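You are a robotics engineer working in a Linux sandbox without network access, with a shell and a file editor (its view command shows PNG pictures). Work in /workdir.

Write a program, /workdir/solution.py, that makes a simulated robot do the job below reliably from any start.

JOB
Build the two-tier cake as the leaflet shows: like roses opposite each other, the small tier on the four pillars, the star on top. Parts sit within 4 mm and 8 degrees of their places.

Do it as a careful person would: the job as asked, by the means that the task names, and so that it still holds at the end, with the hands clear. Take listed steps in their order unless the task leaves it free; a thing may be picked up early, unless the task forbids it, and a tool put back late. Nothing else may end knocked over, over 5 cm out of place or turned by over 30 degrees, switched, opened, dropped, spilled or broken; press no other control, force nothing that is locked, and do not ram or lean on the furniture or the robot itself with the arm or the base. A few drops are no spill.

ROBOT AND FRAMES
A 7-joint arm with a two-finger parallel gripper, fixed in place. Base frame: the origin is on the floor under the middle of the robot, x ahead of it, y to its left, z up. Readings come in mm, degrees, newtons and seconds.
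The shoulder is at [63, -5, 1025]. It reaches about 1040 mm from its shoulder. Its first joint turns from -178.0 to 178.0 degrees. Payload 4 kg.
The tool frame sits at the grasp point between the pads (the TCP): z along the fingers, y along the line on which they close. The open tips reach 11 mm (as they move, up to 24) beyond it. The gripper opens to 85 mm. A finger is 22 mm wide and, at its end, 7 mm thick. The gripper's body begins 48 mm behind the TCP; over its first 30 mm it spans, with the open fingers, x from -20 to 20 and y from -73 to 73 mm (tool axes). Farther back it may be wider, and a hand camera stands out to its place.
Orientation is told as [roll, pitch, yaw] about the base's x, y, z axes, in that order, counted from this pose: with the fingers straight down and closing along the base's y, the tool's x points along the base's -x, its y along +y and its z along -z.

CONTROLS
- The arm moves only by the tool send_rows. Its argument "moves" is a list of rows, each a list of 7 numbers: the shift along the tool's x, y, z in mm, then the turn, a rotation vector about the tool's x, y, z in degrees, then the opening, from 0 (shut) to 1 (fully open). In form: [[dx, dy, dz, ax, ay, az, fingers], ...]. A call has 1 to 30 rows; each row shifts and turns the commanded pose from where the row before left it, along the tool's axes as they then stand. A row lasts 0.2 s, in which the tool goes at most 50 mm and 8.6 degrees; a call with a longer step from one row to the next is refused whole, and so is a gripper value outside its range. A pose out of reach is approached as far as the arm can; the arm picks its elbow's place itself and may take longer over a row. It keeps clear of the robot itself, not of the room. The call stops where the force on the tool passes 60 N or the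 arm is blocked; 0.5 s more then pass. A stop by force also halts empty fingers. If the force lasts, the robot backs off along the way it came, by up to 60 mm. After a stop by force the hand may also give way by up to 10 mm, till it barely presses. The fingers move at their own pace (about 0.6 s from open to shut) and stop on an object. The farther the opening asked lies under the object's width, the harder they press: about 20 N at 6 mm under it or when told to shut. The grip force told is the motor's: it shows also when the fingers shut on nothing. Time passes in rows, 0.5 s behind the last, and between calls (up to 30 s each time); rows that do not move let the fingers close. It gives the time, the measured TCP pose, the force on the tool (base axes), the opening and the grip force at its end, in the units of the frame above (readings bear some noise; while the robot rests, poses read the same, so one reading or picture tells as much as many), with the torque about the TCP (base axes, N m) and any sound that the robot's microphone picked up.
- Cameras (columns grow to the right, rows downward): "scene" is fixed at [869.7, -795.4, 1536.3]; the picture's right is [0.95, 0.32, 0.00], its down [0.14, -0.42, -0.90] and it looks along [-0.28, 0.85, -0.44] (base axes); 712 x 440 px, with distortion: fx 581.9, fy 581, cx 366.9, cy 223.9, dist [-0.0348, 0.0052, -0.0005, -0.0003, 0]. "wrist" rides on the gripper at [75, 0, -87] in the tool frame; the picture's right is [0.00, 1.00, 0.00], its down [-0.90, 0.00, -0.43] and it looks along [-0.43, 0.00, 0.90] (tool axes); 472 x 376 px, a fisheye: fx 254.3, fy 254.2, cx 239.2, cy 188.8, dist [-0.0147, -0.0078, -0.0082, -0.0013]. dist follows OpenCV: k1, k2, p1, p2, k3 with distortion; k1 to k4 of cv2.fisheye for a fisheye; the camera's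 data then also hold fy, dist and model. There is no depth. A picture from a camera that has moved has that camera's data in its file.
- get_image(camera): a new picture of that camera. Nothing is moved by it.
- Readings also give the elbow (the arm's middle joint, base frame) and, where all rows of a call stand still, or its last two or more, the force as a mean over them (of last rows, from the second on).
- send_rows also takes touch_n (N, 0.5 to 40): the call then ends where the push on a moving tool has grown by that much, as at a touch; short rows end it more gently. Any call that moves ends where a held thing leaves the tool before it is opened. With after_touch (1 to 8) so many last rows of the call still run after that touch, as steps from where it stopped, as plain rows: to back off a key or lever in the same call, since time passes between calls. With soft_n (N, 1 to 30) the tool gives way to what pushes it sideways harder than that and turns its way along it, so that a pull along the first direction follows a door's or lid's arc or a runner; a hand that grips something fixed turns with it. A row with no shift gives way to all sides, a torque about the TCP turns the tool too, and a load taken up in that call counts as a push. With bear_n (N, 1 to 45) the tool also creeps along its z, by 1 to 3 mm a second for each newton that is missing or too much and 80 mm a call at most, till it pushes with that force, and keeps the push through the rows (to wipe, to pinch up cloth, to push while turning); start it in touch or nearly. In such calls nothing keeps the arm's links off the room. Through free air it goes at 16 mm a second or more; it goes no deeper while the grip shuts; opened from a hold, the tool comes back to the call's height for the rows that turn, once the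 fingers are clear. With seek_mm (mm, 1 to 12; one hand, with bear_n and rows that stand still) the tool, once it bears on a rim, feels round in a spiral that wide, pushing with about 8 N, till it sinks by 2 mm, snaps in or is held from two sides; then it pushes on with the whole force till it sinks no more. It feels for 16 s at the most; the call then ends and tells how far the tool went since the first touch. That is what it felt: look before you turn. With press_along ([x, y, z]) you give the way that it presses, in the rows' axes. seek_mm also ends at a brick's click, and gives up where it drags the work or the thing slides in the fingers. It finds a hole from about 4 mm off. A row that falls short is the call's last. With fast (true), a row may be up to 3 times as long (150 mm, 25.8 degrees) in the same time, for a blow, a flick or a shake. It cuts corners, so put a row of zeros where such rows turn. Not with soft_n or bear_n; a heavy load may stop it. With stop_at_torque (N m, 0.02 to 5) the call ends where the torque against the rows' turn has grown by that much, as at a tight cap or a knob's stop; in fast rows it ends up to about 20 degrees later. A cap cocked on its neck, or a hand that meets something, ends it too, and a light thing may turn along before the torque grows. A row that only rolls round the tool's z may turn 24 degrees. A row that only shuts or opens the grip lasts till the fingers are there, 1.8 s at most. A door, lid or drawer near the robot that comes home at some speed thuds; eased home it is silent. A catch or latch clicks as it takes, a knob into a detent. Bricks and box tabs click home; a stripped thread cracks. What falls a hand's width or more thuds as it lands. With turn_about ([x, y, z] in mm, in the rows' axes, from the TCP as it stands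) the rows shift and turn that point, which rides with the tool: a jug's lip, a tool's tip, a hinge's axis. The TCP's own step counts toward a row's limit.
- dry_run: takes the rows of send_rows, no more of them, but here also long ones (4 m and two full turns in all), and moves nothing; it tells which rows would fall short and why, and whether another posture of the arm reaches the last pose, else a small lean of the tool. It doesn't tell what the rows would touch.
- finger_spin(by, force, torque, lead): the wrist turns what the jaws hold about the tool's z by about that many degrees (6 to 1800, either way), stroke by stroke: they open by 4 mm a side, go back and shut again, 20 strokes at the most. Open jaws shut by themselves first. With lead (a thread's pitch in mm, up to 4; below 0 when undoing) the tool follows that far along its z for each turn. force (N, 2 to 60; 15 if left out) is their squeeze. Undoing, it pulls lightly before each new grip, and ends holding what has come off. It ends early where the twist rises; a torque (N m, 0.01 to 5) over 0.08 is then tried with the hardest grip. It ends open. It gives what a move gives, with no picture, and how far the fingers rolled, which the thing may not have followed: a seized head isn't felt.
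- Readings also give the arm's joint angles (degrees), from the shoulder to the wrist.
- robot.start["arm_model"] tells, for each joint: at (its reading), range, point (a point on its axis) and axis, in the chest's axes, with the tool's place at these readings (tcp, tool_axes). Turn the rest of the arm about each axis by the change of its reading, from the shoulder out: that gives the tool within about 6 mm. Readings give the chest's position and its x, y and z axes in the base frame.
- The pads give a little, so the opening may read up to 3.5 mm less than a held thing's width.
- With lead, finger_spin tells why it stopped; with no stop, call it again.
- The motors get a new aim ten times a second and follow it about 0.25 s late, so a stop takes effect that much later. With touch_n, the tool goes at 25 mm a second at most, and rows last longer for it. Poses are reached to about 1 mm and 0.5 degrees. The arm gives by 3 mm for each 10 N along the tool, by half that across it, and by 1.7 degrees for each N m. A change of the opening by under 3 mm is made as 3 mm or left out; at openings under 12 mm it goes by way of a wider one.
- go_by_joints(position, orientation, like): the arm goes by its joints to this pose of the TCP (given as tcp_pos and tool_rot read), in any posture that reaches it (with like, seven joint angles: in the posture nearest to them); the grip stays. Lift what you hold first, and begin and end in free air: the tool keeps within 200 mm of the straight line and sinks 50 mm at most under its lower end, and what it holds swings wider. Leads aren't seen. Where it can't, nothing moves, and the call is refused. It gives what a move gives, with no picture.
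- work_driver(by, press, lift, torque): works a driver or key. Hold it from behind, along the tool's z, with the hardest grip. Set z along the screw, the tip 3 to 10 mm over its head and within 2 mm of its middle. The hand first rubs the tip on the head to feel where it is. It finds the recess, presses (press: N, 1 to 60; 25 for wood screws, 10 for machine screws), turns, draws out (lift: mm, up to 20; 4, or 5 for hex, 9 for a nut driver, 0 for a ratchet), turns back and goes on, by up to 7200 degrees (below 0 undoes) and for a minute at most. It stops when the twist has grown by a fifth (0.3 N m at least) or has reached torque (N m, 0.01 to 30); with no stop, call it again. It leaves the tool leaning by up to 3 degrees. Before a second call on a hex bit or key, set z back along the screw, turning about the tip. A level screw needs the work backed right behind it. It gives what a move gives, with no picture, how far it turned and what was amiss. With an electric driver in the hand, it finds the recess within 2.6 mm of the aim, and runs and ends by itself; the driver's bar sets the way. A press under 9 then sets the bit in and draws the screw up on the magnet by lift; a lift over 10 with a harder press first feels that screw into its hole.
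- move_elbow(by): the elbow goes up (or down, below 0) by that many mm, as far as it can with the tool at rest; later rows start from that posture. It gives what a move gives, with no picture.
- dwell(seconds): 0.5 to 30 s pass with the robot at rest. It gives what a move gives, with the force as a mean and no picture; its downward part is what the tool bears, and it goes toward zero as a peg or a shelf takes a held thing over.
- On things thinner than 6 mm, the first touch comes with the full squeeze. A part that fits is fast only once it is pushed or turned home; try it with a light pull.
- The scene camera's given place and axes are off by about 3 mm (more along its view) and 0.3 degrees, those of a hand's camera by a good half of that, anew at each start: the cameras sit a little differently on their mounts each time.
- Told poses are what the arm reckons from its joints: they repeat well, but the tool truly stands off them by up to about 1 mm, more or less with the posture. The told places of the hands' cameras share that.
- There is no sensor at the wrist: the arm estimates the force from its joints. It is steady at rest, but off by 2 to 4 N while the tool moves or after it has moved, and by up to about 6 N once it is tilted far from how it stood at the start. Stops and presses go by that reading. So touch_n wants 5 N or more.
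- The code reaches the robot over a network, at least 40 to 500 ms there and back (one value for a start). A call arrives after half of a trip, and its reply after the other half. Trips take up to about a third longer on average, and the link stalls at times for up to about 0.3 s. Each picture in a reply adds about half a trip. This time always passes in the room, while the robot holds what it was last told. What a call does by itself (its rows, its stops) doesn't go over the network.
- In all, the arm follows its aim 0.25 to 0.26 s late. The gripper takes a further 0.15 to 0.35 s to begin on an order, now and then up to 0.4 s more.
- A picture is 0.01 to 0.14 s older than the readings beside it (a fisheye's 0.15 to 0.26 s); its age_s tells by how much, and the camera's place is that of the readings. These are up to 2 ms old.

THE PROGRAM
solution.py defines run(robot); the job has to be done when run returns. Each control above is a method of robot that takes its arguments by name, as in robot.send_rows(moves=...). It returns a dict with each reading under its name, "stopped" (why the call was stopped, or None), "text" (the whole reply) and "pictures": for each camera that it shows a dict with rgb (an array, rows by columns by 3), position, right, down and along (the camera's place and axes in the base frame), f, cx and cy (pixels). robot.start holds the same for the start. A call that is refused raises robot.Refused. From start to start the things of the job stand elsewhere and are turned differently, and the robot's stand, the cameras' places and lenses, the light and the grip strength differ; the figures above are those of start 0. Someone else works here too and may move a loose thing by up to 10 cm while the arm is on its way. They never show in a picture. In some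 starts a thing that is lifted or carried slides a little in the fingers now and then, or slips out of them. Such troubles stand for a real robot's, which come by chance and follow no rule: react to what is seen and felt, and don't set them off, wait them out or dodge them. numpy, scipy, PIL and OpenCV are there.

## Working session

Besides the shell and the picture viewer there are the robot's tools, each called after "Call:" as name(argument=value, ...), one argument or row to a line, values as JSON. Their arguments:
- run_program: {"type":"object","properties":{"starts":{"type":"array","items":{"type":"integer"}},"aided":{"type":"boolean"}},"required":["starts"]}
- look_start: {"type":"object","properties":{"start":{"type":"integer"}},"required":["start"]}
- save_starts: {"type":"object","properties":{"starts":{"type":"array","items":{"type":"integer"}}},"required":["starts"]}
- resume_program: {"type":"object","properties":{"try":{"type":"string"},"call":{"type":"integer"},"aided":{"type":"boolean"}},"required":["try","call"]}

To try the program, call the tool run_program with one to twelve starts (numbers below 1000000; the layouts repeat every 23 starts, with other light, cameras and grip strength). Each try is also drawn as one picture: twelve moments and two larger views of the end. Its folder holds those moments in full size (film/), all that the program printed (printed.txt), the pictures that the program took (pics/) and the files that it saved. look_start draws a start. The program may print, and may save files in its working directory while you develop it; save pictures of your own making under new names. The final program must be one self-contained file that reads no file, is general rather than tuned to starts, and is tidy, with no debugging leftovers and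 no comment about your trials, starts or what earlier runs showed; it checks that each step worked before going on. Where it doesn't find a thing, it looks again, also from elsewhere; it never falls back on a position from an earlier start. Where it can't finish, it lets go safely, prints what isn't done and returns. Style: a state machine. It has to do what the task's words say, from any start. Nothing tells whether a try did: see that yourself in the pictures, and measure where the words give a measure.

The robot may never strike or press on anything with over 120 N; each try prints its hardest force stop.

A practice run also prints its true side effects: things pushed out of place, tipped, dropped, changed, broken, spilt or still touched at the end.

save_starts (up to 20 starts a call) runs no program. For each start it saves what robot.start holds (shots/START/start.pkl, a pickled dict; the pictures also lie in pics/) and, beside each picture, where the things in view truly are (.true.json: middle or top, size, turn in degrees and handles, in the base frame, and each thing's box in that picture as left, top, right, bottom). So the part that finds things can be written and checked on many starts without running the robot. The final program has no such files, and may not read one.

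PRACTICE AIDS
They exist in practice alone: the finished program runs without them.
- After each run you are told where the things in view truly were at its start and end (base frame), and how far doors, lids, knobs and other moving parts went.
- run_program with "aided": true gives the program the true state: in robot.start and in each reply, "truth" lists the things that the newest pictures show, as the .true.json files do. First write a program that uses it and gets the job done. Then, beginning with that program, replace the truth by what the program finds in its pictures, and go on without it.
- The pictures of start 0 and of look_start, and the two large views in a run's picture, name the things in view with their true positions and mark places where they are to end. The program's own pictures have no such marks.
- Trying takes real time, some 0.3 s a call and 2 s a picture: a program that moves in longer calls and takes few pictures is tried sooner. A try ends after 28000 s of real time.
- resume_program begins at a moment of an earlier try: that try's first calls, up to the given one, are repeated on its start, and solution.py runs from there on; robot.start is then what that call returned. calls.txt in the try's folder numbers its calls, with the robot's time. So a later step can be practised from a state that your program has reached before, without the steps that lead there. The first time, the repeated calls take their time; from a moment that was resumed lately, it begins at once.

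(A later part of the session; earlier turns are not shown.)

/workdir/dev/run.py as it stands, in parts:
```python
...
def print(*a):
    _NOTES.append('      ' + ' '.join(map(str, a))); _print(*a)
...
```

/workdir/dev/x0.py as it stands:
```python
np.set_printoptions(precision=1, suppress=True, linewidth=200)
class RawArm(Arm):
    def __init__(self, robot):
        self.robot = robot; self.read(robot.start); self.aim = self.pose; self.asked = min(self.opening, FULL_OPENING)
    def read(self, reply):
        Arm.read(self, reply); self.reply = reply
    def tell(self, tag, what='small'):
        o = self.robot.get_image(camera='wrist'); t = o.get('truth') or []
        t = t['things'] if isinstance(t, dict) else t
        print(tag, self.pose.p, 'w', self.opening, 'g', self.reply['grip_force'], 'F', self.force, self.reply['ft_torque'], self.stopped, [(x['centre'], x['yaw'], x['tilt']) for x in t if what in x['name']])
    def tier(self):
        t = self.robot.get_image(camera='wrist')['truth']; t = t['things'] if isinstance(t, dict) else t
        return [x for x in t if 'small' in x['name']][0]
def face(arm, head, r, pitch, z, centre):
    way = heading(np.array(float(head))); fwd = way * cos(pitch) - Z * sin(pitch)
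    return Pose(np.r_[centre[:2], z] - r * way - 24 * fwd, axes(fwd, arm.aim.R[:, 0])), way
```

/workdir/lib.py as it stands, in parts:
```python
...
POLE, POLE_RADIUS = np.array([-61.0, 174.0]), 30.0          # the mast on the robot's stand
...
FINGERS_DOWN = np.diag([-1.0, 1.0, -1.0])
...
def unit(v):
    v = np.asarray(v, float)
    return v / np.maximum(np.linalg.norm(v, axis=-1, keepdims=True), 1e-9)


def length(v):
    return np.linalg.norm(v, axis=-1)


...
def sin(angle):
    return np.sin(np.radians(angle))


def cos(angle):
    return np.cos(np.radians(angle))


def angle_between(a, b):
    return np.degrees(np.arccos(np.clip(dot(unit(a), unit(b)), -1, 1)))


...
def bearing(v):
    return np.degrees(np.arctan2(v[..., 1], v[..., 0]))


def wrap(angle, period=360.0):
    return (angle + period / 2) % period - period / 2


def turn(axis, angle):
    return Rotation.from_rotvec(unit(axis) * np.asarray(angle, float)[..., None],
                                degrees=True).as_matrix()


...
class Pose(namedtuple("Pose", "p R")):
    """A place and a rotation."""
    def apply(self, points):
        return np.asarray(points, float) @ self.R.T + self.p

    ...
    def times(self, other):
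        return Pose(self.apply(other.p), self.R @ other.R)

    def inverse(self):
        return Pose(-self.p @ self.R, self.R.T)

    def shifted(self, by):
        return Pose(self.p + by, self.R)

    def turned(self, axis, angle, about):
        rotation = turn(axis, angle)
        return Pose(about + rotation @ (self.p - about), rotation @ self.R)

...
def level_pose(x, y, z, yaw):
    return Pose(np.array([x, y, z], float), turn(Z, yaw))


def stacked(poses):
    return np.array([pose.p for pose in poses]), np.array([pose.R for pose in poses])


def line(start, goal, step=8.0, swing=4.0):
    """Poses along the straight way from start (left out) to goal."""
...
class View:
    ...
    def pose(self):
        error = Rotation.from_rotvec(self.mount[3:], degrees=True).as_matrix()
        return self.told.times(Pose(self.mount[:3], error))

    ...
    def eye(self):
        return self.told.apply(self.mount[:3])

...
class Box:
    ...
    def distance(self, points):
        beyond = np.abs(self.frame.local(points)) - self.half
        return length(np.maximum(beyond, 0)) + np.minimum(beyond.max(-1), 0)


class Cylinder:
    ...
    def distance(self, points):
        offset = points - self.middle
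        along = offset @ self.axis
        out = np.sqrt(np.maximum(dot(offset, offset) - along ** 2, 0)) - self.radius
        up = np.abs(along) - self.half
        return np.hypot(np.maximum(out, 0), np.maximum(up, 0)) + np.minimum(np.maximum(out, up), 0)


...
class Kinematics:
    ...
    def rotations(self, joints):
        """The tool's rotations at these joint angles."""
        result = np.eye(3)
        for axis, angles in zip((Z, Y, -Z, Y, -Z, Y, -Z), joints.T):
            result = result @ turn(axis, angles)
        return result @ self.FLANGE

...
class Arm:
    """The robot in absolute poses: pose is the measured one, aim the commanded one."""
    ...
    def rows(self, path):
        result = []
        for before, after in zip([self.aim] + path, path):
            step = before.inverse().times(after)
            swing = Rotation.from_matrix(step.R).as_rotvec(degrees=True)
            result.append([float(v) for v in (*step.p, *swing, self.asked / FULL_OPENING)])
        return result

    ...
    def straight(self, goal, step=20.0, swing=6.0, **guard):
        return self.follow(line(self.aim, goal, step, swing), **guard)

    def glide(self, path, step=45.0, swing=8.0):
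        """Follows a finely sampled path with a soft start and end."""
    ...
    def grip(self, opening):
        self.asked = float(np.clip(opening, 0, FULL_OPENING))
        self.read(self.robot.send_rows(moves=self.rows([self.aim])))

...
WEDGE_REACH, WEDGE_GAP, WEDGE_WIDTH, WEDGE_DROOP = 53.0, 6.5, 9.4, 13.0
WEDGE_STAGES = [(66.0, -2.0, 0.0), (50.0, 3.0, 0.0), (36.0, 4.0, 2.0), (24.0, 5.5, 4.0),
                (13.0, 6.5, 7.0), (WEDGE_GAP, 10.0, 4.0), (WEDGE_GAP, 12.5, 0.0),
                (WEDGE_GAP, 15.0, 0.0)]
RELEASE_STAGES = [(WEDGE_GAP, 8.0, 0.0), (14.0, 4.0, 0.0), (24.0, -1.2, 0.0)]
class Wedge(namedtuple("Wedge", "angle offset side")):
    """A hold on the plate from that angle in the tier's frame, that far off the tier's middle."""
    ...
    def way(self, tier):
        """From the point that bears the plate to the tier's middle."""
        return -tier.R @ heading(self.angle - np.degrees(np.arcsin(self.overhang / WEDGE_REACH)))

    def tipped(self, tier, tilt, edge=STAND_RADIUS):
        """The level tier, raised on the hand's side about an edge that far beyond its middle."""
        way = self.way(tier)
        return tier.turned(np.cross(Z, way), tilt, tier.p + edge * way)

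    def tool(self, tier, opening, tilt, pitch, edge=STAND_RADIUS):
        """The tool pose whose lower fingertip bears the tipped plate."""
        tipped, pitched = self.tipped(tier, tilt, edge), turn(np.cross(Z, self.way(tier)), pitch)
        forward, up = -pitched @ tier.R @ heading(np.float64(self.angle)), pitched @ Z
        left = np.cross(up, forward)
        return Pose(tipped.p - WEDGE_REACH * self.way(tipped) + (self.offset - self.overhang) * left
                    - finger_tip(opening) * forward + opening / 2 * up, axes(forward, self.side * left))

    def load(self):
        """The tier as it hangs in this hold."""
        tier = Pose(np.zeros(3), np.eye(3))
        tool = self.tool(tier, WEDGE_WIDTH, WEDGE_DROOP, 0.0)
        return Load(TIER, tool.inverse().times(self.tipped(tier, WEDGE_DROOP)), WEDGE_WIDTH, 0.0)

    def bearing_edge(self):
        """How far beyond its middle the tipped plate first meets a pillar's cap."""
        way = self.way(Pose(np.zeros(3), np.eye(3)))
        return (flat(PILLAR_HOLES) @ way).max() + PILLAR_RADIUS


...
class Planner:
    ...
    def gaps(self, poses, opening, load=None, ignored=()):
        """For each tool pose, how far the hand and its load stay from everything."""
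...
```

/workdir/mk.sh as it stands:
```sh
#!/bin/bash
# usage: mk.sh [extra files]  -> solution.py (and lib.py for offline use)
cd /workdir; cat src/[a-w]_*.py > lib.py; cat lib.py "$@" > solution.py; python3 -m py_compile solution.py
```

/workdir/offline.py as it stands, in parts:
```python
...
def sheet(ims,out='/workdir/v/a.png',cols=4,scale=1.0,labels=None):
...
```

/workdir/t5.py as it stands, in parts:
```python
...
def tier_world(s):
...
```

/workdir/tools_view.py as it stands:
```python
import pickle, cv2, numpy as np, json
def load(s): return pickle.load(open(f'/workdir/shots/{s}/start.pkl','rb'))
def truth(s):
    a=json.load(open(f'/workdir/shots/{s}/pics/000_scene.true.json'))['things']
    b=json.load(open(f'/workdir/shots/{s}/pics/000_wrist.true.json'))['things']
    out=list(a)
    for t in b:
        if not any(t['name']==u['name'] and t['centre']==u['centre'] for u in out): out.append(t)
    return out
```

View /workdir/runs/028_start9/film.png

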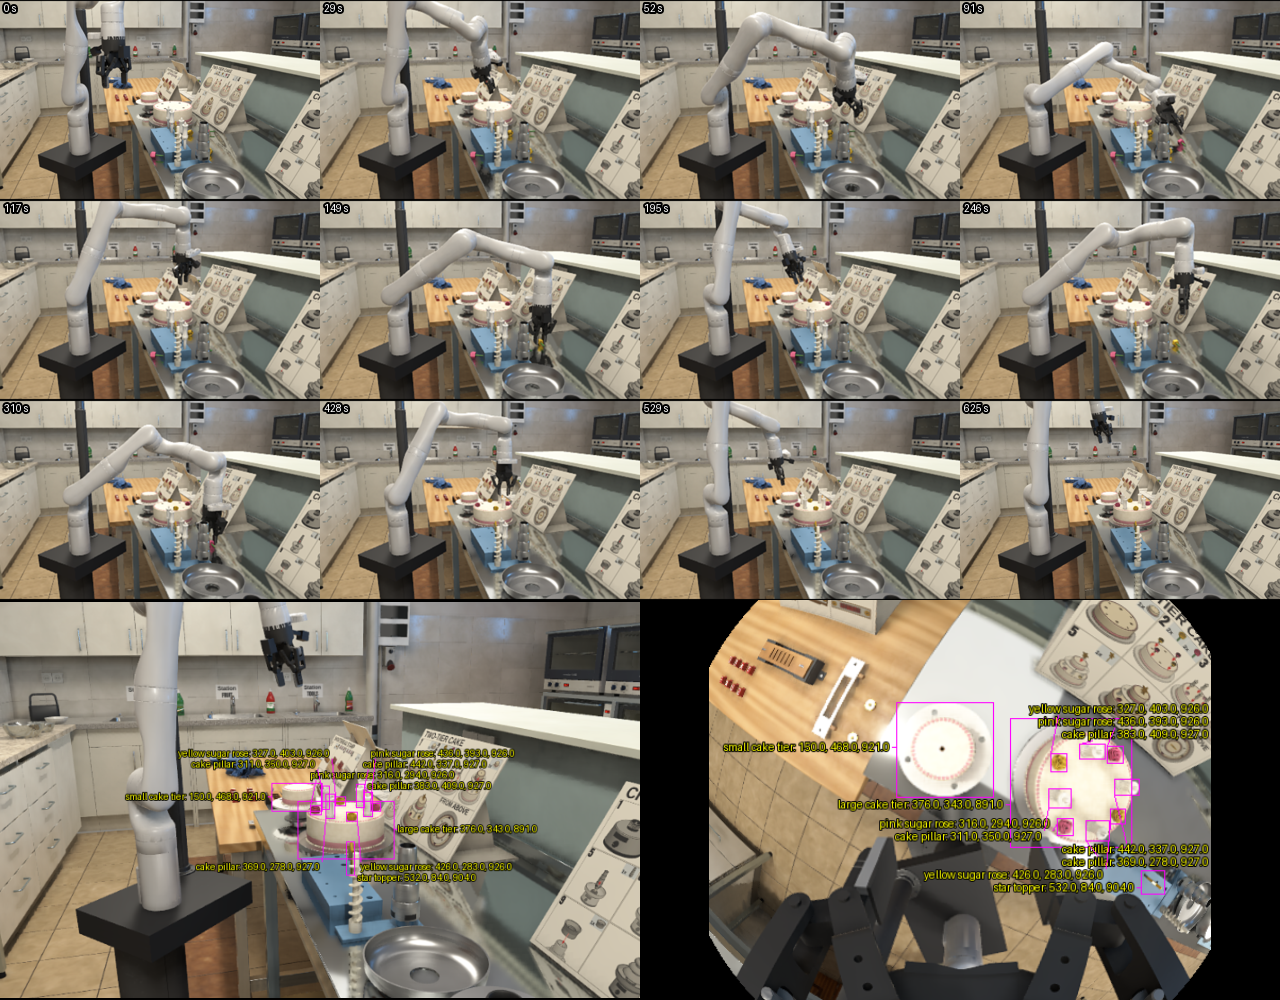

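```bash
cd /workdir && grep -h -i -E "dry|fall short|posture" runs/*/printed.txt | cut -c1-330 | sort | uniq -c | sort -rn | head -14; cat kin0.py | head -30; grep -h "^18[0-3] " runs/012_start0/moves.txt | cut -c1-250
```

```text
      1 would fall short: row 1 (row 1: joint 6, 7 at its end (1 is at the shoulder); short by 1.0 mm and 51.0 degrees; another posture of the arm reaches the last pose)
from camlib import *
from tools_view import load, truth
from scipy.spatial.transform import Rotation as Rot
def S(s): return Cam(load(s)['pictures']['scene'])
if __name__=='__main__':
    print('pole base',triang([S(1),S(3),S(2),S(0)],[np.array(x,float) for x in [(175,303),(508,362),(152,277),(136,296)]]))
    print('pole up',triang([S(1),S(3)],[np.array(x,float) for x in [(113,0),(533,150)]]))
    for s in (0,5,13):
        m=load(s)['arm_model']; at=np.array(m['at']); P=np.array(m['point']); A=np.array(m['axis'])
        R=np.eye(3); t=np.zeros(3); pts=[];ax=[]
        for i in range(7):
            pts.append(R@P[i]+t); ax.append(R@A[i])
            Q=Rot.from_rotvec(A[i]/np.linalg.norm(A[i])*np.radians(-at[i])).as_matrix()
            t=t+R@(P[i]-Q@P[i]); R=R@Q
        print(np.round(pts,1).tolist(),np.round(ax,2).tolist(),(R@m['tcp']+t).round(1),(R@np.array(m['tool_axes']).T).round(2).tolist())
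180 send_rows n=4 {} t=220.8 p=[293.8, 385.1, 917.1] r=[81.1, -0.1, 2.9] F=[-3.8, -0.7, -0.5] T=[-0.04, 0.15, -0.54] w=41.7 g=0.1 j=[29.0, 55.4, 15.0, 140.9, -106.0, 97.3, -78.8] None ["joints allow a turn about the tool's z of: [100.0, -260.0]"]
182 send_rows n=10 {'touch_n': 7} t=223.4 p=[292.0, 429.5, 916.7] r=[81.0, -0.1, 2.9] F=[-2.9, -4.3, -2.1] T=[-0.03, 0.05, -0.45] w=42.1 g=0.7 j=[35.5, 54.3, 11.9, 138.2, -114.9, 94.8, -83.3] None ["joints allow a turn about the tool's z of: [100.0, 
```

```bash
cd /workdir && cat > dev/x2.py <<'EOF'
import re
def run(robot):
    arm = Arm(robot)
    def dry(path):
        t = robot.dry_run(moves=arm.rows(path))['text']
        return t.replace('\n', ' | ')
    print(arm.pose.p, arm.joints)
    down = lambda x, y, z: Pose(np.array([x, y, z], float), arm.pose.R)
    print('hand into mast:', dry([down(200, 300, 1190), down(50, 260, 1190), down(0, 220, 1190), down(-61, 174, 1190)])[:500])
    print('past the mast:', dry([down(200, 400, 1100), down(0, 450, 1100), down(-100, 420, 1100), down(-200, 380, 1100), down(-300, 300, 1100), down(-400, 150, 1100)])[:500])
    tier = level_pose(78.5, 466.5, 895, -45)
    for a in range(220, 360, 10):
        e = Wedge(a, 0, 1).tool(tier, *WEDGE_STAGES[0])
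        print(a, dry(line(arm.aim, e, 500, 30))[-230:])
EOF
./mk.sh dev/x0.py dev/x2.py
```

```text
(no output)
```

Call:
run_program(
  starts=[11],
  aided=true,
)

```text
start 11: the program ran to its end; ended at 2 s after 16 calls; force stops 0; side effects: none; picture: runs/029_start11/film.png
truly, at the start (base frame, mm): large cake tier middle [285.0, 339.0, 891.0], turned -43.0 degrees; small cake tier middle [79.0, 468.0, 921.0], turned -45.0 degrees; cake pillar middle [382.0, 165.0, 920.0], turned -45.0 degrees; pink sugar rose middle [508.0, -72.0, 874.0], turned -15.0 degrees; cake pillar middle [419.0, 129.0, 920.0], turned -45.0 degrees; pink sugar rose middle [457.0, 255.0, 863.0], turned 60.0 degrees; cake pillar middle [505.0, 45.0, 920.0], turned -45.0 degrees; yellow sugar rose middle [440.0, 23.0, 880.0], turned -45.0 degrees; cake pillar middle [540.0, 7.0, 920.0], turned -45.0 degrees; yellow sugar rose middle [531.0, 180.0, 863.0], turned -3.0 degrees; star topper middle [461.0, 84.0, 904.0], turned -45.0 degrees; fountain auger middle [556.0, -80.0, 928.0], turned -45.0 degrees; fountain column middle [620.0, -16.0, 930.0], turned -45.0 degrees
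truly, at the end (base frame, mm): large cake tier middle [285.0, 339.0, 891.0], turned -43.0 degrees; small cake tier middle [79.0, 468.0, 921.0], turned -45.0 degrees; cake pillar middle [382.0, 165.0, 920.0], turned -45.0 degrees; pink sugar rose middle [508.0, -72.0, 874.0], turned -15.0 degrees; cake pillar middle [419.0, 129.0, 920.0], turned -45.0 degrees; pink sugar rose middle [457.0, 255.0, 863.0], turned 60.0 degrees; cake pillar middle [505.0, 45.0, 920.0], turned -45.0 degrees; yellow sugar rose middle [440.0, 23.0, 880.0], turned -45.0 degrees; cake pillar middle [540.0, 7.0, 920.0], turned -45.0 degrees; yellow sugar rose middle [531.0, 180.0, 863.0], turned -3.0 degrees; star topper middle [461.0, 84.0, 904.0], turned -45.0 degrees; fountain auger middle [556.0, -80.0, 928.0], turned -45.0 degrees; fountain column middle [620.0, -16.0, 930.0], turned -45.0 degrees
5.0 mm and 20.0 degrees; another posture of the arm reaches the last pose)
230 would fall short: row 2, 3, 4 (row 2: the arm would meet the robot's body; short by 23.0 mm and 5.0 degrees; another posture of the arm reaches the last pose)
240 would fall short: row 3, 4 (row 3: the arm would meet the robot's body; short by 138.0 mm and 28.0 degrees; another posture of the arm reaches the last pose)
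250 would fall short: row 3, 4 (row 3: the arm would meet the robot's body; short by 111.0 mm and 22.0 degrees; another posture of the arm reaches the last pose)
260 would fall short: row 3, 4 (row 3: joint 4 at its end (1 is at the shoulder); short by 131.0 mm and 25.0 degrees; another posture of the arm reaches the last pose)
270 would fall short: row 2, 3, 4 (row 2: joint 4 at its end (1 is at the shoulder); short by 5.0 mm and 1.0 degrees; another posture of the arm reaches the last pose)
280 hort: row 2, 3, 4 (row 2: joint 4 at its end (1 is at the shoulder); short by 5.0 mm and 1.0 degrees; no clear posture reaches the last pose from here; it does with the tool turned by [-12.0, 9.0, 0.0] degrees about the base axes)
290 hort: row 3, 4 (row 3: joint 4 at its end (1 is at the shoulder); short by 125.0 mm and 23.0 degrees; no clear posture reaches the last pose from here; it does with the tool turned by [0.0, 0.0, -15.0] degrees about the base axes)
300 ort: row 3, 4 (row 3: joint 4 at its end (1 is at the shoulder); short by 115.0 mm and 21.0 degrees; no clear posture reaches the last pose from here; it does with the tool turned by [21.0, -5.0, 21.0] degrees about the base axes)
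310 ort: row 3, 4 (row 3: joint 4 at its end (1 is at the shoulder); short by 102.0 mm and 19.0 degrees; no clear posture reaches the last pose from here; it does with the tool turned by [21.0, -2.0, 21.0] degrees about the base axes)
320  short: row 3, 4 (row 3: joint 4 at its end (1 is at the shoulder); short by 86.0 mm and 16.0 degrees; no clear posture reaches the last pose from here; it does with the tool turned by [0.0, 0.0, 30.0] degrees about the base axes)
330  short: row 3, 4 (row 3: joint 4 at its end (1 is at the shoulder); short by 63.0 mm and 13.0 degrees; no clear posture reaches the last pose from here; it does with the tool turned by [0.0, 0.0, 15.0] degrees about the base axes)
340 would fall short: row 3, 4 (row 3: joint 4 at its end (1 is at the shoulder); short by 25.0 mm and 5.0 degrees; another posture of the arm reaches the last pose)
350 every row is in reach
```

```bash
cd /workdir && head -4 runs/029_start11/printed.txt | cut -c1-400
```

```text
[ 365.6   90.6 1147.4] [119.5 -22.5  74.   88.9  21.7  97.  136. ]
hand into mast: would fall short: row 2, 3, 4 (row 2: the arm would meet the robot's body; short by 19.0 mm and 0.0 degrees; no clear posture reaches the last pose from here)
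past the mast: would fall short: row 4, 6 (row 4: the arm would meet the robot's body; short by 84.0 mm and 0.0 degrees; another posture of the arm reaches the last pose)
220 would fall short: row 3, 4, 5 (row 3: the arm would meet the robot's body; short by 95.0 mm and 20.0 degrees; another posture of the arm reaches the last pose)
```

```bash
cd /workdir && cat > t11.py <<'EOF'
from t5 import *
SW=np.arange(-180,180,7.5)
def full(K,places,rotations,solids,rad=52):
    wrist=(places-K.hand*rotations[:,:,2])[:,None]
    span=length(wrist-K.shoulder)[...,None]; along=(wrist-K.shoulder)/span
    up=unit(Z-along*along[...,2:]); near=np.clip((K.upper**2+span**2-K.fore**2)/(2*K.upper*span),-1,1)
    sw=SW[None,:,None]
    upper=near*along+np.sqrt(1-near**2)*(cos(sw)*up+sin(sw)*np.cross(along,up))
    elbow=K.shoulder+K.upper*upper; fore=unit(wrist-elbow)
    q2=angle_between(upper,Z); q4=angle_between(upper,fore); q6=angle_between(fore,rotations[:,None,:,2])
    t=np.linspace(0,1,12)[:,None,None,None]
    links=np.concatenate([K.shoulder+t*(elbow-K.shoulder),elbow+t*(wrist-elbow),np.broadcast_to(wrist+0.6*t*(places[:,None]-wrist),(12,)+elbow.shape)])
    pole=length(links[...,:2]-POLE).min(0)-POLE_RADIUS-rad
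    base=length(links[16:,...,:2]-K.shoulder[:2]).min(0)-rad-50
    room=np.min([s.distance(links).min(0) for s in solids],0)-rad
    b=bearing(links-np.r_[POLE,0]); wind=wrap(np.diff(b,axis=0)).sum(0)
    m=np.minimum.reduce([(126-q2),(145-q4),q4-8,(117-q6),pole/3,base/3,room/3])
    return m,wind>-60
if __name__=='__main__':
  A=np.arange(170,370,5.)
  print('    '+'  '.join([''.join('%d'%(a//100) for a in A)]*4)); print('    '+'  '.join([''.join('%d'%(a//10%10) for a in A)]*4))
  for s in map(int,sys.argv[1:]) if len(sys.argv)>1 else range(23):
    P,B,cake,tier=tier_world(s); K=P.kinematics
    sol=[x for k,v in P.things.items() for x in v]
    rows=[]
    for T,st,back in ((tier,WEDGE_STAGES[0],0),(Pose(cake.p+48*Z,B.R),(24,-1,0),0)):
        t=[Wedge(a,0,1).tool(T,*st) for a in A]; t2=[Wedge(a,0,-1).tool(T,*st) for a in A]
        m,side=full(K,*stacked(t),sol)
        ig=['s%d'%i for i in range(8)]+['small tier']
        g=np.maximum(P.gaps(t,st[0],ignored=ig),P.gaps(t2,st[0],ignored=ig))
        for sd in (True,False):
            b=np.where(side==sd,m,-9).max(1)
            rows.append(''.join('#' if gg<2 else '.' if x<0 else '%d'%min(x/2,9) for x,gg in zip(b,g)))
    print('%2d  '%s+'  '.join(rows))
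EOF
python3 t11.py
```

```text
    1111112222222222222222222233333333333333  1111112222222222222222222233333333333333  1111112222222222222222222233333333333333  1111112222222222222222222233333333333333
    7788990011223344556677889900112233445566  7788990011223344556677889900112233445566  7788990011223344556677889900112233445566  7788990011223344556677889900112233445566
 0  .........01011222210.........0333#######  ............1346763..............#######  00.......0358630........0369999851####2.  ..................................####..
 1  ...............................#########  .............2467788872........#########  .......111232222.............0369741####  ..........134651....................####
 2  ................001121110....023########  .............134678863..........########  ........146666641..........25899741####1  ...................................####.
 3  ...............................#########  ............245677884..........#########  .......12234332..............2589952####  ..........13440.....................####
 4  ...............................0331#####  ........024445550..................#####  41.......032............036999852####.00  .................................####...
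 5  ................................########  ...........2455677884...........########  ........123322...............147841####2  .........13563.....................####.
 6  .........01011222210.........0331#######  ............1346763..............#######  0........0257630.........2589999730###11  ...................................###..
 7  ................................########  .........144455673..............########  0.......03541.............036999740###.2  ..........01.......................###..
 8  ...............................#########  ........034445550..............#########  .......1441..............14799999741####  ....................................####
 9  .................................1######  ..........2445567761..............######  11.......025630............0479730###024  ...........010....................###...
10  ...............................023######  .............2467788872...........######  ..........14556652..........14763.###035  .............0122.................###...
11  .................................#######  .........034455677884............#######  .........01121................1463.###14  .........03573.....................###..
12  .........01011222210.........03332######  ............1346763...............######  .1........136742........1479999730###02.  ..................................###...
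13  ...............................0########  ...........135567772............########  .......1455552.............147999630###.  ...........01.......................###.
14  ................................########  ..........2445567761............########  .........14442..............1479951###.2  .........0244......................###..
15  .................................#######  ..........2445567761.............#######  1........13563.............0369951####24  ..........0130....................####..
16  ............00.................132######  ..........02455675................######  30.......13652...........147999740####12  ..................................####..
17  ................001121110....022########  .............034678863..........########  .........145566630.........14799841###.3  ...................................###..
18  ............00.................12#######  ..........02455675...............#######  1........03552............25899963.###13  ...................................###..
19  .................................#######  ........034445567740.............#######  0........0223................25873.###15  .........0252......................###..
20  .................................#######  ...........2455677884............#######  ..........133330.............25851####36  ..........02453...................####..
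21  .........01011222210.........03333######  ............1346763...............######  .1........146741........1479999730###02.  ..................................###...
22  .........01011222210.........0331#######  ............1346763..............#######  0.......0258741..........2589999730###01  ...................................###..
```

```bash
cd /workdir && cat > t12.py <<'EOF'
from t11 import *
A=np.arange(170,380,4.)
OFF=(-60,-48,-32,-11,11,32,48,60)
print('     front pick by offset',OFF,'| pitch 15 | wrapped set')
for s in map(int,sys.argv[1:]) if len(sys.argv)>1 else range(23):
    P,B,cake,tier=tier_world(s); K=P.kinematics
    sol=[x for k,v in P.things.items() for x in v if k!='small tier']
    rows=[]
    for T,st,sd in ((tier,WEDGE_STAGES[0],True),(tier,(13,15,15),True),(Pose(cake.p+48*Z,B.R),(24,-1,0),False)):
        row=[]
        for o in OFF:
            t=[Wedge(a,o,1).tool(T,*st) for a in A]; t2=[Wedge(a,o,-1).tool(T,*st) for a in A]
            if st[2]:
                t=[x.turned(np.cross(Z,x.axis),st[2],x.apply([0,0,25])) for x in [Wedge(a,o,1).tool(T,st[0],st[1],0) for a in A]]
                t2=[Pose(x.p,x.R@turn(Z,180)) for x in t]
            m,side=full(K,*stacked(t),sol)
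            ig=['s%d'%i for i in range(8)]*(not sd)+['small tier']
            g=np.maximum(P.gaps(t,st[0],ignored=ig),P.gaps(t2,st[0],ignored=ig))
            b=np.where(g<2,-9,np.where(side==sd,m,-9).max(1))
            row.append('%2d@%d'%(b.max(),A[b.argmax()]) if b.max()>0 else '   .  ')
        rows.append(' '.join(row))
    print('%2d '%s+' | '.join(rows),flush=True)
EOF
python3 t12.py
```

```text
     front pick by offset (-60, -48, -32, -11, 11, 32, 48, 60) | pitch 15 | wrapped set
 0  9@254  7@314  7@318  7@322  7@326  7@326  7@330  8@270 | 17@246 15@250 13@254 13@254 14@258 14@262 16@262 17@262 |    .      .      .      .      .      .      .      .  
 1  3@270  1@274  0@278    .    1@326  2@330  4@334  4@334 | 12@270 10@270  9@274  8@274  9@278 11@282 12@282 15@286 |  9@230 11@230 13@234 12@234 13@238 13@242 12@246  9@250
 2  7@270  6@278  5@262  7@322  7@326  7@330  7@330  8@278 | 16@262 15@262 15@266 15@266 15@270 16@274 17@278 19@278 |    .      .      .      .      .      .      .      .  
 3  2@262  0@266    .      .      .    1@330  2@334  2@334 | 11@258  9@262  9@266  7@266  7@270  8@274 10@278 12@278 |  7@226  9@226  9@226 10@230 11@234 11@238  9@242  6@246
 4  3@318  5@322  7@326  7@330  7@334  7@338  7@342  7@342 | 10@230  8@230  7@230  8@334 10@338 11@342 12@346 12@350 |    .      .      .      .      .      .      .      .  
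 5    .      .      .      .      .    0@338  1@342  1@342 |  4@262  4@262  4@266  4@270  3@270  4@274  6@278  8@278 |  9@222 10@222 12@226 11@230 12@230 12@234 11@238  9@242
 6  9@254  5@254  5@318  7@322  7@326  7@326  7@330  8@270 | 17@246 15@250 13@254 13@254 14@258 14@262 16@262 17@262 |    .      .      .      .      .      .      .      .  
 7  0@246    .      .      .      .    3@338  3@342  4@342 |  6@230  5@226  4@250  4@254  4@254  4@258  5@234  7@238 |    .    0@218  1@218  2@222  2@226  2@230  0@234    .  
 8  2@218  1@238  0@238    .    0@326  0@330  2@334  4@338 | 10@230  8@230  7@230  7@230  7@234  7@234  8@238 10@246 |    .      .      .      .      .      .      .      .  
 9    .      .      .    2@334  5@338  6@342  7@346  6@350 |  4@254  4@254  4@258  4@262  4@262  5@346  6@350  7@350 |    .    2@226  3@226  4@230  4@234  3@238  2@242    .  
10  4@314  4@322  6@326  7@330  7@334  7@338  7@342  7@342 | 12@270 10@270  9@274  8@274  9@278 11@282 12@282 15@286 |    .    2@238  4@242  4@246  4@250  4@250  2@254    .  
11    .      .      .      .      .      .      .    0@350 |    .      .      .      .      .      .      .    0@354 | 13@218 15@222 16@222 17@226 17@230 16@234 15@234 14@238
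12  9@254  7@314  7@318  7@322  7@326  7@326  7@330  8@270 | 17@246 15@250 13@254 13@254 14@258 14@262 16@338 18@342 |    .      .      .      .      .      .      .      .  
13  2@254  0@258    .      .    0@326  2@334  3@334  6@338 | 11@250 10@254  9@258  8@258  8@262  9@266 10@270 13@270 |    .    1@226  2@226  3@230  2@230  2@234  1@238    .  
14    .      .      .      .      .      .    1@342  1@342 |  4@254  4@254  4@258  4@262  4@262  4@266  5@270  6@270 |  5@222  8@222  8@222  9@226 10@230  9@234  7@234  4@238
15    .      .      .    0@330  1@334  3@342  3@342  5@346 |  4@254  4@254  4@258  4@262  4@262  4@266  5@266  6@350 |  1@222  3@222  5@226  5@226  5@230  5@234  4@238  1@242
16  4@246  4@318  5@322  6@326  7@334  7@334  7@338  7@338 | 11@246 11@246 11@250 10@250 10@254 10@258 12@258 14@262 |    .      .      .      .      .      .      .      .  
17  7@270  6@278  5@274  5@322  7@326  7@330  7@330  8@278 | 16@262 15@262 15@266 15@266 15@270 16@274 17@278 19@278 |    .      .      .      .      .      .      .      .  
18  4@246  1@230  1@318  4@326  7@330  7@334  7@338  7@338 | 11@246 11@246 11@250 10@250 10@254 10@258 12@258 14@262 |    .      .      .      .      .      .      .      .  
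19    .      .      .      .      .      .      .    0@350 |  0@238    .      .      .      .      .    0@350  1@250 |  9@214 11@218 12@218 13@222 13@226 12@230 11@230  9@234
20    .      .      .      .      .    4@342  4@346  4@346 |  4@262  4@262  4@266  4@270  3@270  4@274  6@278  8@278 |  6@230  9@230 10@230 11@234 11@238 10@242  8@242  6@246
21  9@254  7@314  7@318  7@322  7@326  7@326  7@330  8@270 | 17@246 15@250 13@254 13@254 14@258 14@262 16@338 18@342 |    .      .      .      .      .      .      .      .  
22  9@254  6@254  5@318  7@322  7@326  7@326  7@330  8@270 | 17@246 15@250 13@254 13@254 14@258 14@262 16@262 17@262 |    .      .      .      .      .      .      .      .  
```

```bash
cd /workdir && cat > dev/x2.py <<'EOF'
def fk(K, q):
    q = np.array(q, float); R = np.eye(3); p = K.shoulder.copy()
    for i, (axis, a) in enumerate(zip((Z, Y, -Z, Y, -Z, Y, -Z), q)):
        R = R @ turn(axis, a)
        if i in (1, 3, 5): p = p + R[:, 2] * {1: K.upper, 3: K.fore, 5: K.hand}[i]
    return Pose(p, R @ K.FLANGE)
def run(robot):
    arm = Arm(robot); K = arm.kinematics
    def dry(path):
        t = robot.dry_run(moves=arm.rows(path))['text']
        return t.replace('\n', ' | ').replace('would fall short: ', '').replace(' (1 is at the shoulder)', '')
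    for q in ([60, -20, 0, 95, 0, 100, 90], [60, -50, 0, 95, 0, 110, 90], [165, -50, 0, 95, 0, 110, 90], [168, -15, 0, 95, 0, 95, 90], [168, 25, 20, 100, 40, 70, 20], [165, 45, 45, 110, 60, 75, -50]):
        g = fk(K, q)
        try:
            o = robot.go_by_joints(position=g.p.tolist(), like=q, orientation=Rotation.from_matrix(g.R @ FINGERS_DOWN).as_euler("xyz", degrees=True).tolist())
            arm.read(o); arm.aim = g; print('ok', o['time_s'], arm.pose.p, arm.joints, arm.stopped)
        except robot.Refused as e: print('refused', q, str(e)[:200])
    tier = level_pose(78.5, 466.5, 895, -45); seat = level_pose(285, 339, 980, -45)
    for a in (230, 245, 260, 275):
        e = Wedge(a, 0, 1).tool(tier, *WEDGE_STAGES[0]); b = e.shifted(-45 * e.axis)
        print(a, dry(line(arm.aim, b.shifted(100 * Z), 50, 8) + line(b.shifted(100 * Z), b, 50, 8) + [e])[:200])
    e = Wedge(245, 0, 1).tool(tier, *WEDGE_STAGES[0]).shifted(150 * Z)
    print(arm.straight(e), arm.joints)
    for a in (205, 215, 225, 235, 245):
        s = Wedge(a, 0, 1).tool(seat, 24, -1, 0)
        print(a, dry(line(arm.aim, s.shifted(70 * Z), 30, 8) + [s, s.shifted(-40 * s.axis)])[:200])
    s = Wedge(228, 0, 1).tool(seat, 24, -1, 0)
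    print(arm.straight(s.shifted(70 * Z)), arm.joints)
    print(arm.straight(s), arm.joints)
EOF
./mk.sh dev/x0.py dev/x2.py
```

```text
(no output)
```

Call:
run_program(
  starts=[11],
  aided=true,
)

```text
start 11: the program ran to its end; ended at 30 s after 18 calls; force stops 0; side effects: none; picture: runs/030_start11/film.png
truly, at the start (base frame, mm): large cake tier middle [285.0, 339.0, 891.0], turned -43.0 degrees; small cake tier middle [79.0, 468.0, 921.0], turned -45.0 degrees; cake pillar middle [382.0, 165.0, 920.0], turned -45.0 degrees; pink sugar rose middle [508.0, -72.0, 874.0], turned -15.0 degrees; cake pillar middle [419.0, 129.0, 920.0], turned -45.0 degrees; pink sugar rose middle [457.0, 255.0, 863.0], turned 60.0 degrees; cake pillar middle [505.0, 45.0, 920.0], turned -45.0 degrees; yellow sugar rose middle [440.0, 23.0, 880.0], turned -45.0 degrees; cake pillar middle [540.0, 7.0, 920.0], turned -45.0 degrees; yellow sugar rose middle [531.0, 180.0, 863.0], turned -3.0 degrees; star topper middle [461.0, 84.0, 904.0], turned -45.0 degrees; fountain auger middle [556.0, -80.0, 928.0], turned -45.0 degrees; fountain column middle [620.0, -16.0, 930.0], turned -45.0 degrees
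truly, at the end (base frame, mm): large cake tier middle [285.0, 339.0, 891.0], turned -43.0 degrees; small cake tier middle [79.0, 468.0, 921.0], turned -45.0 degrees; cake pillar middle [382.0, 165.0, 920.0], turned -45.0 degrees; pink sugar rose middle [508.0, -72.0, 874.0], turned -15.0 degrees; cake pillar middle [419.0, 129.0, 920.0], turned -45.0 degrees; pink sugar rose middle [457.0, 255.0, 863.0], turned 60.0 degrees; cake pillar middle [505.0, 45.0, 920.0], turned -45.0 degrees; yellow sugar rose middle [440.0, 23.0, 880.0], turned -45.0 degrees; cake pillar middle [540.0, 7.0, 920.0], turned -45.0 degrees; yellow sugar rose middle [531.0, 180.0, 863.0], turned -3.0 degrees; star topper middle [461.0, 84.0, 904.0], turned -45.0 degrees; cake leaflet middle [474.0, 525.0, 983.0], turned -38.0 degrees
ok 4.0 [ 153.7  162.  1193.1] [ 59.3 -19.9  -0.2  95.    0.   99.9  90.6] None
ok 6.2 [  75.1   26.7 1237.4] [ 59.7 -50.    0.4  95.    0.  110.   90.8] None
ok 11.6 [  30.2    7.6 1237.2] [164.4 -50.1   0.3  95.    0.  110.   91. ] None
ok 13.9 [-162.7   48.1 1177.3] [162.4 -14.9  -3.2  94.9  -1.   95.   92.3] None
ok 18.4 [-186.3  362.6 1019.2] [165.   24.3  15.9 100.1  41.5  71.4  19.1] None
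ok 22.7 [  36.9  429.8 1097.1] [163.7  42.8  42.5 111.1  62.   77.  -51.3] None
230 every row is in reach
245 every row is in reach
260 every row is in reach
275 every row is in reach
True [160.   49.5  39.9 100.9  55.3  82.1 -44.5]
205 row 8, 9, 10 (row 8: the arm would meet the robot's body; short by 27.0 mm and 5.0 degrees; another posture of the arm reaches the last pose)
215 every row is in reach
225 every row is in reach
235 every row is in reach
245 row 7, 8, 9, 10 (row 7: the arm would meet the robot's body; short by 12.0 mm and 0.0 degrees; no clear posture reaches the last pose from here; it does with the tool turned by [4.0, -10.0, -11.0] deg
True [151.8  47.5  51.2 125.   57.5  66.7 -56.6]
True [148.3  58.2  45.4 125.   54.   61.1 -64.7]
```

```bash
cd /workdir && python3 - <<'EOF'
import pickle,numpy as np
J=pickle.load(open('runs/012_start0/job.pkl','rb'))
from lib import *
for k in ('cake','bench','tier'): print(k,J[k][0].round(2),Pose(*J[k]).yaw)
print(J['mount'].round(3).tolist())
EOF
cat > dev/x1.py <<'EOF'
def trial(robot, angle, offset, err=(0, 0, 0), quarter=0):
    arm = RawArm(robot); arm.asked = 66
    tier = level_pose(255.7, 502.9, 895, -45); seat = level_pose(472.1 + err[0], 375.0 + err[1], 980, -41 + err[2] + 90 * quarter)
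    w = Wedge(angle, offset, 1)
    arm.grip(66)
    e = w.tool(tier, *WEDGE_STAGES[0]).shifted(-1.5 * w.way(tier))
    print(arm.straight(e.shifted(-37 * w.way(tier)), step=8.0, swing=3), arm.straight(e, step=4.0))
    for st in WEDGE_STAGES[1:]:
        arm.grip(st[0]); arm.straight(w.tool(tier, *st), step=1.5, swing=1.0)
        if st[0] < 14: arm.tell(st)
    arm.straight(arm.aim.shifted(25 * Z), step=4.0); arm.tell('up')
    p = arm.pose.times(w.load().hold); print('model', p.apply(26 * Z))
    edge = w.bearing_edge(); tool = w.tipped(seat, WEDGE_DROOP, edge).times(w.load().hold.inverse())
    up = Pose(np.r_[arm.aim.p[:2], tool.p[2] + 60], arm.aim.R).shifted(30 * X + 25 * Y)
    print(arm.glide(line(arm.aim, up) + line(up, tool.shifted(60 * Z)) + line(tool.shifted(60 * Z), tool.shifted(25 * Z))))
    arm.tell('hover'); p = arm.pose.times(w.load().hold); print('model', p.apply(26 * Z))
    for h in (10, 5, 0):
        arm.straight(tool.shifted(h * Z), step=1.5); arm.tell(h)
    for st in RELEASE_STAGES:
        arm.grip(st[0]); arm.straight(w.tool(seat, *st, edge), step=1.5); arm.tell(st)
    arm.straight(arm.aim.shifted(-40 * arm.aim.axis), step=6.0); arm.tell('out')
def run(robot):
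    trial(robot, 330, 0)
EOF
sed -i "s/print(tag, self.pose.p, 'w'/print(tag, 'w'/; s/, 'F', self.force, self.reply\['ft_torque'\], self.stopped,/, 'Fz', self.force[2], self.stopped,/" dev/x0.py
./mk.sh dev/x0.py dev/x1.py
```

```text
cake [472.44 374.37 931.71] -41.290432262426044
bench [638.61 121.87 849.71] -44.81692298318639
tier [472.44 374.37 979.71] -41.290432262426044
[-0.196, 1.07, -0.896, -0.172, 0.257, -0.063]
```

Call:
resume_program(
  try="012_start0",
  call=180,
  aided=true,
)

```text
start 0: the program ran to its end; ended at 270 s after 42 calls; force stops 0; side effects: none; picture: runs/031_start0/film.png
truly, at the start (base frame, mm): large cake tier middle [472.0, 375.0, 891.0], turned -41.0 degrees; small cake tier middle [256.0, 503.0, 921.0], turned -45.0 degrees; cake pillar middle [559.0, 201.0, 920.0], turned -45.0 degrees; pink sugar rose middle [568.0, 54.0, 863.0], turned -121.0 degrees; cake pillar middle [595.0, 164.0, 920.0], turned -45.0 degrees; pink sugar rose middle [688.0, 231.0, 863.0], turned -135.0 degrees; cake pillar middle [682.0, 80.0, 920.0], turned -45.0 degrees; yellow sugar rose middle [714.0, 163.0, 863.0], turned 116.0 degrees; cake pillar middle [717.0, 42.0, 920.0], turned -45.0 degrees; yellow sugar rose middle [659.0, 16.0, 880.0], turned -45.0 degrees; star topper middle [638.0, 120.0, 904.0], turned -45.0 degrees
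truly, at the end (base frame, mm): large cake tier middle [472.0, 374.0, 891.0], turned -41.0 degrees; small cake tier middle [471.0, 373.0, 1006.0], turned -41.0 degrees; cake pillar middle [467.0, 441.0, 927.0], turned -13.0 degrees; pink sugar rose middle [568.0, 54.0, 863.0], turned -121.0 degrees; cake pillar middle [537.0, 379.0, 927.0], turned -86.0 degrees; pink sugar rose middle [688.0, 231.0, 863.0], turned -135.0 degrees; cake pillar middle [405.0, 370.0, 927.0], turned 4.0 degrees; yellow sugar rose middle [714.0, 163.0, 863.0], turned 116.0 degrees; cake pillar middle [476.0, 309.0, 927.0], turned -14.0 degrees; yellow sugar rose middle [659.0, 16.0, 880.0], turned -45.0 degrees; star topper middle [638.0, 120.0, 904.0], turned -45.0 degrees; cake leaflet middle [701.0, 517.0, 983.0], turned -41.0 degrees; fountain column middle [797.0, 19.0, 930.0], turned -45.0 degrees; fountain auger middle [733.0, -45.0, 928.0], turned -45.0 degrees
True True
(13.0, 6.5, 7.0) w 13.3 g 0.8 Fz -2.8 None [([256.0, 507.0, 925.0], -45.0, 5)]
(6.5, 10.0, 4.0) w 6.6 g 0.7 Fz -3.3 None [([255.0, 508.0, 927.0], -45.0, 8)]
(6.5, 12.5, 0.0) w 8.6 g 5.2 Fz -2.5 None [([254.0, 510.0, 927.0], -45.0, 10)]
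(6.5, 15.0, 0.0) w 9.0 g 6.6 Fz -4.8 None [([254.0, 512.0, 928.0], -44.0, 13)]
up w 9.8 g 10.0 Fz -5.3 None [([254.0, 512.0, 950.0], -44.0, 16)]
model [254.3 510.8 954.5]
True
hover w 9.8 g 10.2 Fz -5.4 None [([471.0, 384.0, 1041.0], -40.0, 16)]
model [ 471.1  381.2 1046.6]
10 w 9.8 g 10.4 Fz -2.1 None [([470.0, 384.0, 1026.0], -40.0, 16)]
5 w 9.8 g 9.9 Fz -2.2 None [([470.0, 384.0, 1021.0], -40.0, 15)]
0 w 9.0 g 6.8 Fz -2.1 None [([471.0, 384.0, 1020.0], -40.0, 13)]
(6.5, 8.0, 0.0) w 7.0 g 2.7 Fz -2.8 None [([471.0, 382.0, 1014.0], -41.0, 7)]
(14.0, 4.0, 0.0) w 12.5 g 0.1 Fz 6.7 None [([471.0, 380.0, 1012.0], -41.0, 6)]
(24.0, -1.2, 0.0) w 25.7 g 0.1 Fz 5.5 None [([473.0, 376.0, 1011.0], -39.0, 5)]
out w 24.6 g 0.0 Fz -2.0 None [([471.0, 373.0, 1006.0], -41.0, 0)]
```

```bash
cd /workdir && cat > t12.py <<'EOF'
from t11 import *
import t11
t11.SW=np.arange(-90,91,6.)
A=np.arange(200,372,3.)
OFF=np.arange(-62,63,6.2)
for s in map(int,sys.argv[1:]) if len(sys.argv)>1 else range(23):
    P,B,cake,tier=tier_world(s); K=P.kinematics
    sol=[x for k,v in P.things.items() for x in v if k in('counter','cake')]
    W=[Wedge(a,o,sd) for a in A for o in OFF for sd in (1,-1)]
    def marg(t,op,ig):
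        g=P.gaps(t,op,ignored=ig); ok=np.flatnonzero(g>1.5); out=np.full((len(t),2),-9.)
        if len(ok):
            m,side=full(K,*stacked([t[i] for i in ok]),sol)
            out[ok]=np.stack([np.where(side,m,-9).max(1),np.where(~side,m,-9).max(1)],1)
        return out
    pk=marg([w.tool(tier,*WEDGE_STAGES[0]) for w in W],66,['small tier'])
    keep=np.flatnonzero(pk.max(1)>0); W=[W[i] for i in keep]; pk=pk[keep]
    st=np.max([marg([w.tool(Pose(cake.p+48*Z,cake.R@turn(Z,90.*q)),24,-1.2,0) for w in W],24,['small tier']) for q in range(4)],0)
    m=np.minimum(pk,st); off=np.abs([w.offset for w in W]); out=[]
    for f in (0,1):
        row=[]
        for lim in (13,32,50,63):
            x=np.where(off<lim,m[:,f],-9); i=x.argmax()
            row.append('%2d@%d/%-3d'%(x[i],W[i].angle,W[i].offset) if x[i]>0 else '    .     ')
        out.append(' '.join(row))
    print('%2d '%s+' | '.join(out),flush=True)
EOF
python3 t12.py
```

```text
 0  7@326/-12  7@317/-30  7@329/49   7@329/55  |     .          .          .          .     
 1  0@281/-6   0@287/31   5@335/49   5@335/55  | 10@239/-12 10@239/-12 10@239/-12 10@239/-12
 2  5@278/12   6@320/-18  7@332/49   7@332/55  |     .          .          .          .     
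 3     .          .       1@332/43   3@335/55  | 11@236/-12 11@236/-12 11@236/-12 11@236/-12
 4  7@332/-12  7@329/-18  7@329/-18  7@329/-18 |     .          .          .          .     
 5     .          .          .       0@341/55  |     .       8@224/-24  8@224/-24  8@224/-24
 6  6@260/-12  7@320/-18  7@329/49   7@329/55  |     .          .          .          .     
 7     .          .       2@338/49   4@341/55  |  0@215/12   1@221/24   1@221/24   1@221/24 
 8     .       0@230/31   3@335/49   3@338/55  |     .          .          .          .     
 9  3@335/-6   3@335/-6   3@335/-6   3@335/-6  |  4@236/-12  4@236/-18  4@236/-18  4@236/-18
10  7@332/-6   7@332/-6   7@332/-6   7@332/-6  |  4@245/-6   4@245/-6   4@245/-6   4@245/-6 
11     .          .          .          .      |     .      10@227/-24 10@224/-43 10@224/-43
12  7@326/-12  7@317/-30  7@329/49   7@329/55  |     .          .          .          .     
13     .          .       4@335/49   5@338/55  |     .       2@230/31   2@230/31   2@230/31 
14     .          .          .       1@341/55  |  0@236/-12  9@227/-30  9@227/-30  9@227/-30
15  1@332/-6   1@332/-6   1@332/-6   1@332/-6  |     .       3@224/31   3@224/31   3@224/31 
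16  7@329/-12  7@326/-18  7@326/-18  7@326/-18 |     .          .          .          .     
17  5@278/12   5@281/31   7@329/43   7@332/55  |     .          .          .          .     
18  4@326/-12  4@323/-18  7@338/49   7@338/49  |     .          .          .          .     
19     .          .          .          .      |  3@215/12  10@224/31  10@224/31  10@224/31 
20     .          .          .       0@341/55  |  4@236/-12 10@230/-24 10@230/-24 10@230/-24
21  7@326/-12  7@317/-30  7@329/49   7@329/55  |     .          .          .          .     
22  6@260/-12  7@320/-18  7@329/49   7@329/55  |     .          .          .          .     
```

```bash
cd /workdir && sed -i 's/    trial(robot, 330, 0)/    trial(robot, 329, 49)/; s/level_pose(472.1 + err\[0\], 375.0 + err\[1\], 980,/level_pose(472.3 + err[0], 374.5 + err[1], 979.8,/' dev/x1.py && ./mk.sh dev/x0.py dev/x1.py
```

```text
(no output)
```

Call:
resume_program(
  try="012_start0",
  call=180,
  aided=true,
)

```text
start 0: the program ran to its end; ended at 270 s after 42 calls; force stops 0; side effects: none; picture: runs/032_start0/film.png
truly, at the start (base frame, mm): large cake tier middle [472.0, 375.0, 891.0], turned -41.0 degrees; small cake tier middle [256.0, 503.0, 921.0], turned -45.0 degrees; cake pillar middle [559.0, 201.0, 920.0], turned -45.0 degrees; pink sugar rose middle [568.0, 54.0, 863.0], turned -121.0 degrees; cake pillar middle [595.0, 164.0, 920.0], turned -45.0 degrees; pink sugar rose middle [688.0, 231.0, 863.0], turned -135.0 degrees; cake pillar middle [682.0, 80.0, 920.0], turned -45.0 degrees; yellow sugar rose middle [714.0, 163.0, 863.0], turned 116.0 degrees; cake pillar middle [717.0, 42.0, 920.0], turned -45.0 degrees; yellow sugar rose middle [659.0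, 16.0, 880.0], turned -45.0 degrees; star topper middle [638.0, 120.0, 904.0], turned -45.0 degrees
truly, at the end (base frame, mm): large cake tier middle [472.0, 374.0, 891.0], turned -41.0 degrees; small cake tier middle [471.0, 379.0, 1012.0], turned -39.0 degrees; cake pillar middle [467.0, 440.0, 927.0], turned -14.0 degrees; pink sugar rose middle [568.0, 54.0, 863.0], turned -121.0 degrees; cake pillar middle [537.0, 379.0, 927.0], turned -86.0 degrees; pink sugar rose middle [688.0, 231.0, 863.0], turned -135.0 degrees; cake pillar middle [406.0, 370.0, 927.0], turned 3.0 degrees; yellow sugar rose middle [714.0, 163.0, 863.0], turned 116.0 degrees; cake pillar middle [476.0, 308.0, 927.0], turned -5.0 degrees; yellow sugar rose middle [659.0, 16.0, 880.0], turned -45.0 degrees; star topper middle [638.0, 120.0, 904.0], turned -45.0 degrees; cake leaflet middle [701.0, 517.0, 983.0], turned -41.0 degrees; fountain auger middle [733.0, -45.0, 928.0], turned -45.0 degrees; fountain column middle [797.0, 19.0, 930.0], turned -45.0 degrees
True True
(13.0, 6.5, 7.0) w 13.3 g 1.1 Fz -2.1 None [([259.0, 506.0, 925.0], -44.0, 6)]
(6.5, 10.0, 4.0) w 6.6 g 0.9 Fz -2.5 None [([260.0, 508.0, 927.0], -44.0, 8)]
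(6.5, 12.5, 0.0) w 6.2 g 10.5 Fz -1.0 None [([261.0, 509.0, 931.0], -44.0, 8)]
(6.5, 15.0, 0.0) w 6.2 g 10.6 Fz -5.6 None [([261.0, 510.0, 935.0], -44.0, 8)]
up w 6.2 g 11.1 Fz -5.6 None [([261.0, 509.0, 961.0], -44.0, 7)]
model [261.1 509.8 954.8]
True
hover w 6.2 g 10.9 Fz -2.7 None [([478.0, 382.0, 1051.0], -40.0, 7)]
model [ 477.4  381.3 1045.1]
10 w 6.2 g 11.0 Fz -2.5 None [([478.0, 382.0, 1035.0], -40.0, 7)]
5 w 6.2 g 10.4 Fz -2.6 None [([478.0, 382.0, 1031.0], -40.0, 7)]
0 w 6.2 g 10.8 Fz -2.6 None [([478.0, 382.0, 1026.0], -40.0, 7)]
(6.5, 8.0, 0.0) w 5.1 g 9.1 Fz -3.8 None [([476.0, 379.0, 1019.0], -40.0, 3)]
(14.0, 4.0, 0.0) w 14.4 g 0.7 Fz -2.5 None [([471.0, 379.0, 1013.0], -38.0, 7)]
(24.0, -1.2, 0.0) w 24.6 g 0.1 Fz -1.9 None [([471.0, 379.0, 1012.0], -39.0, 7)]
out w 24.6 g 0.0 Fz -1.8 None [([471.0, 379.0, 1012.0], -39.0, 7)]
```

```bash
cd /workdir && python3 - <<'EOF'
from offline import *
import glob
ims=[]
for r in ('031','032'):
    f=sorted(glob.glob('runs/%s_start0/pics/*wrist.png'%r)); print(len(f),[x[-13:-10] for x in f[-13:]])
    ims+=[cv2.imread(f[i]) for i in (-8,-5,-1)]
sheet(ims,cols=3,scale=1.35)
EOF
```

```text
13 ['223', '226', '229', '233', '235', '237', '239', '241', '243', '247', '250', '253', '255']
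13 ['223', '226', '230', '233', '235', '237', '239', '241', '244', '247', '250', '253', '255']
```

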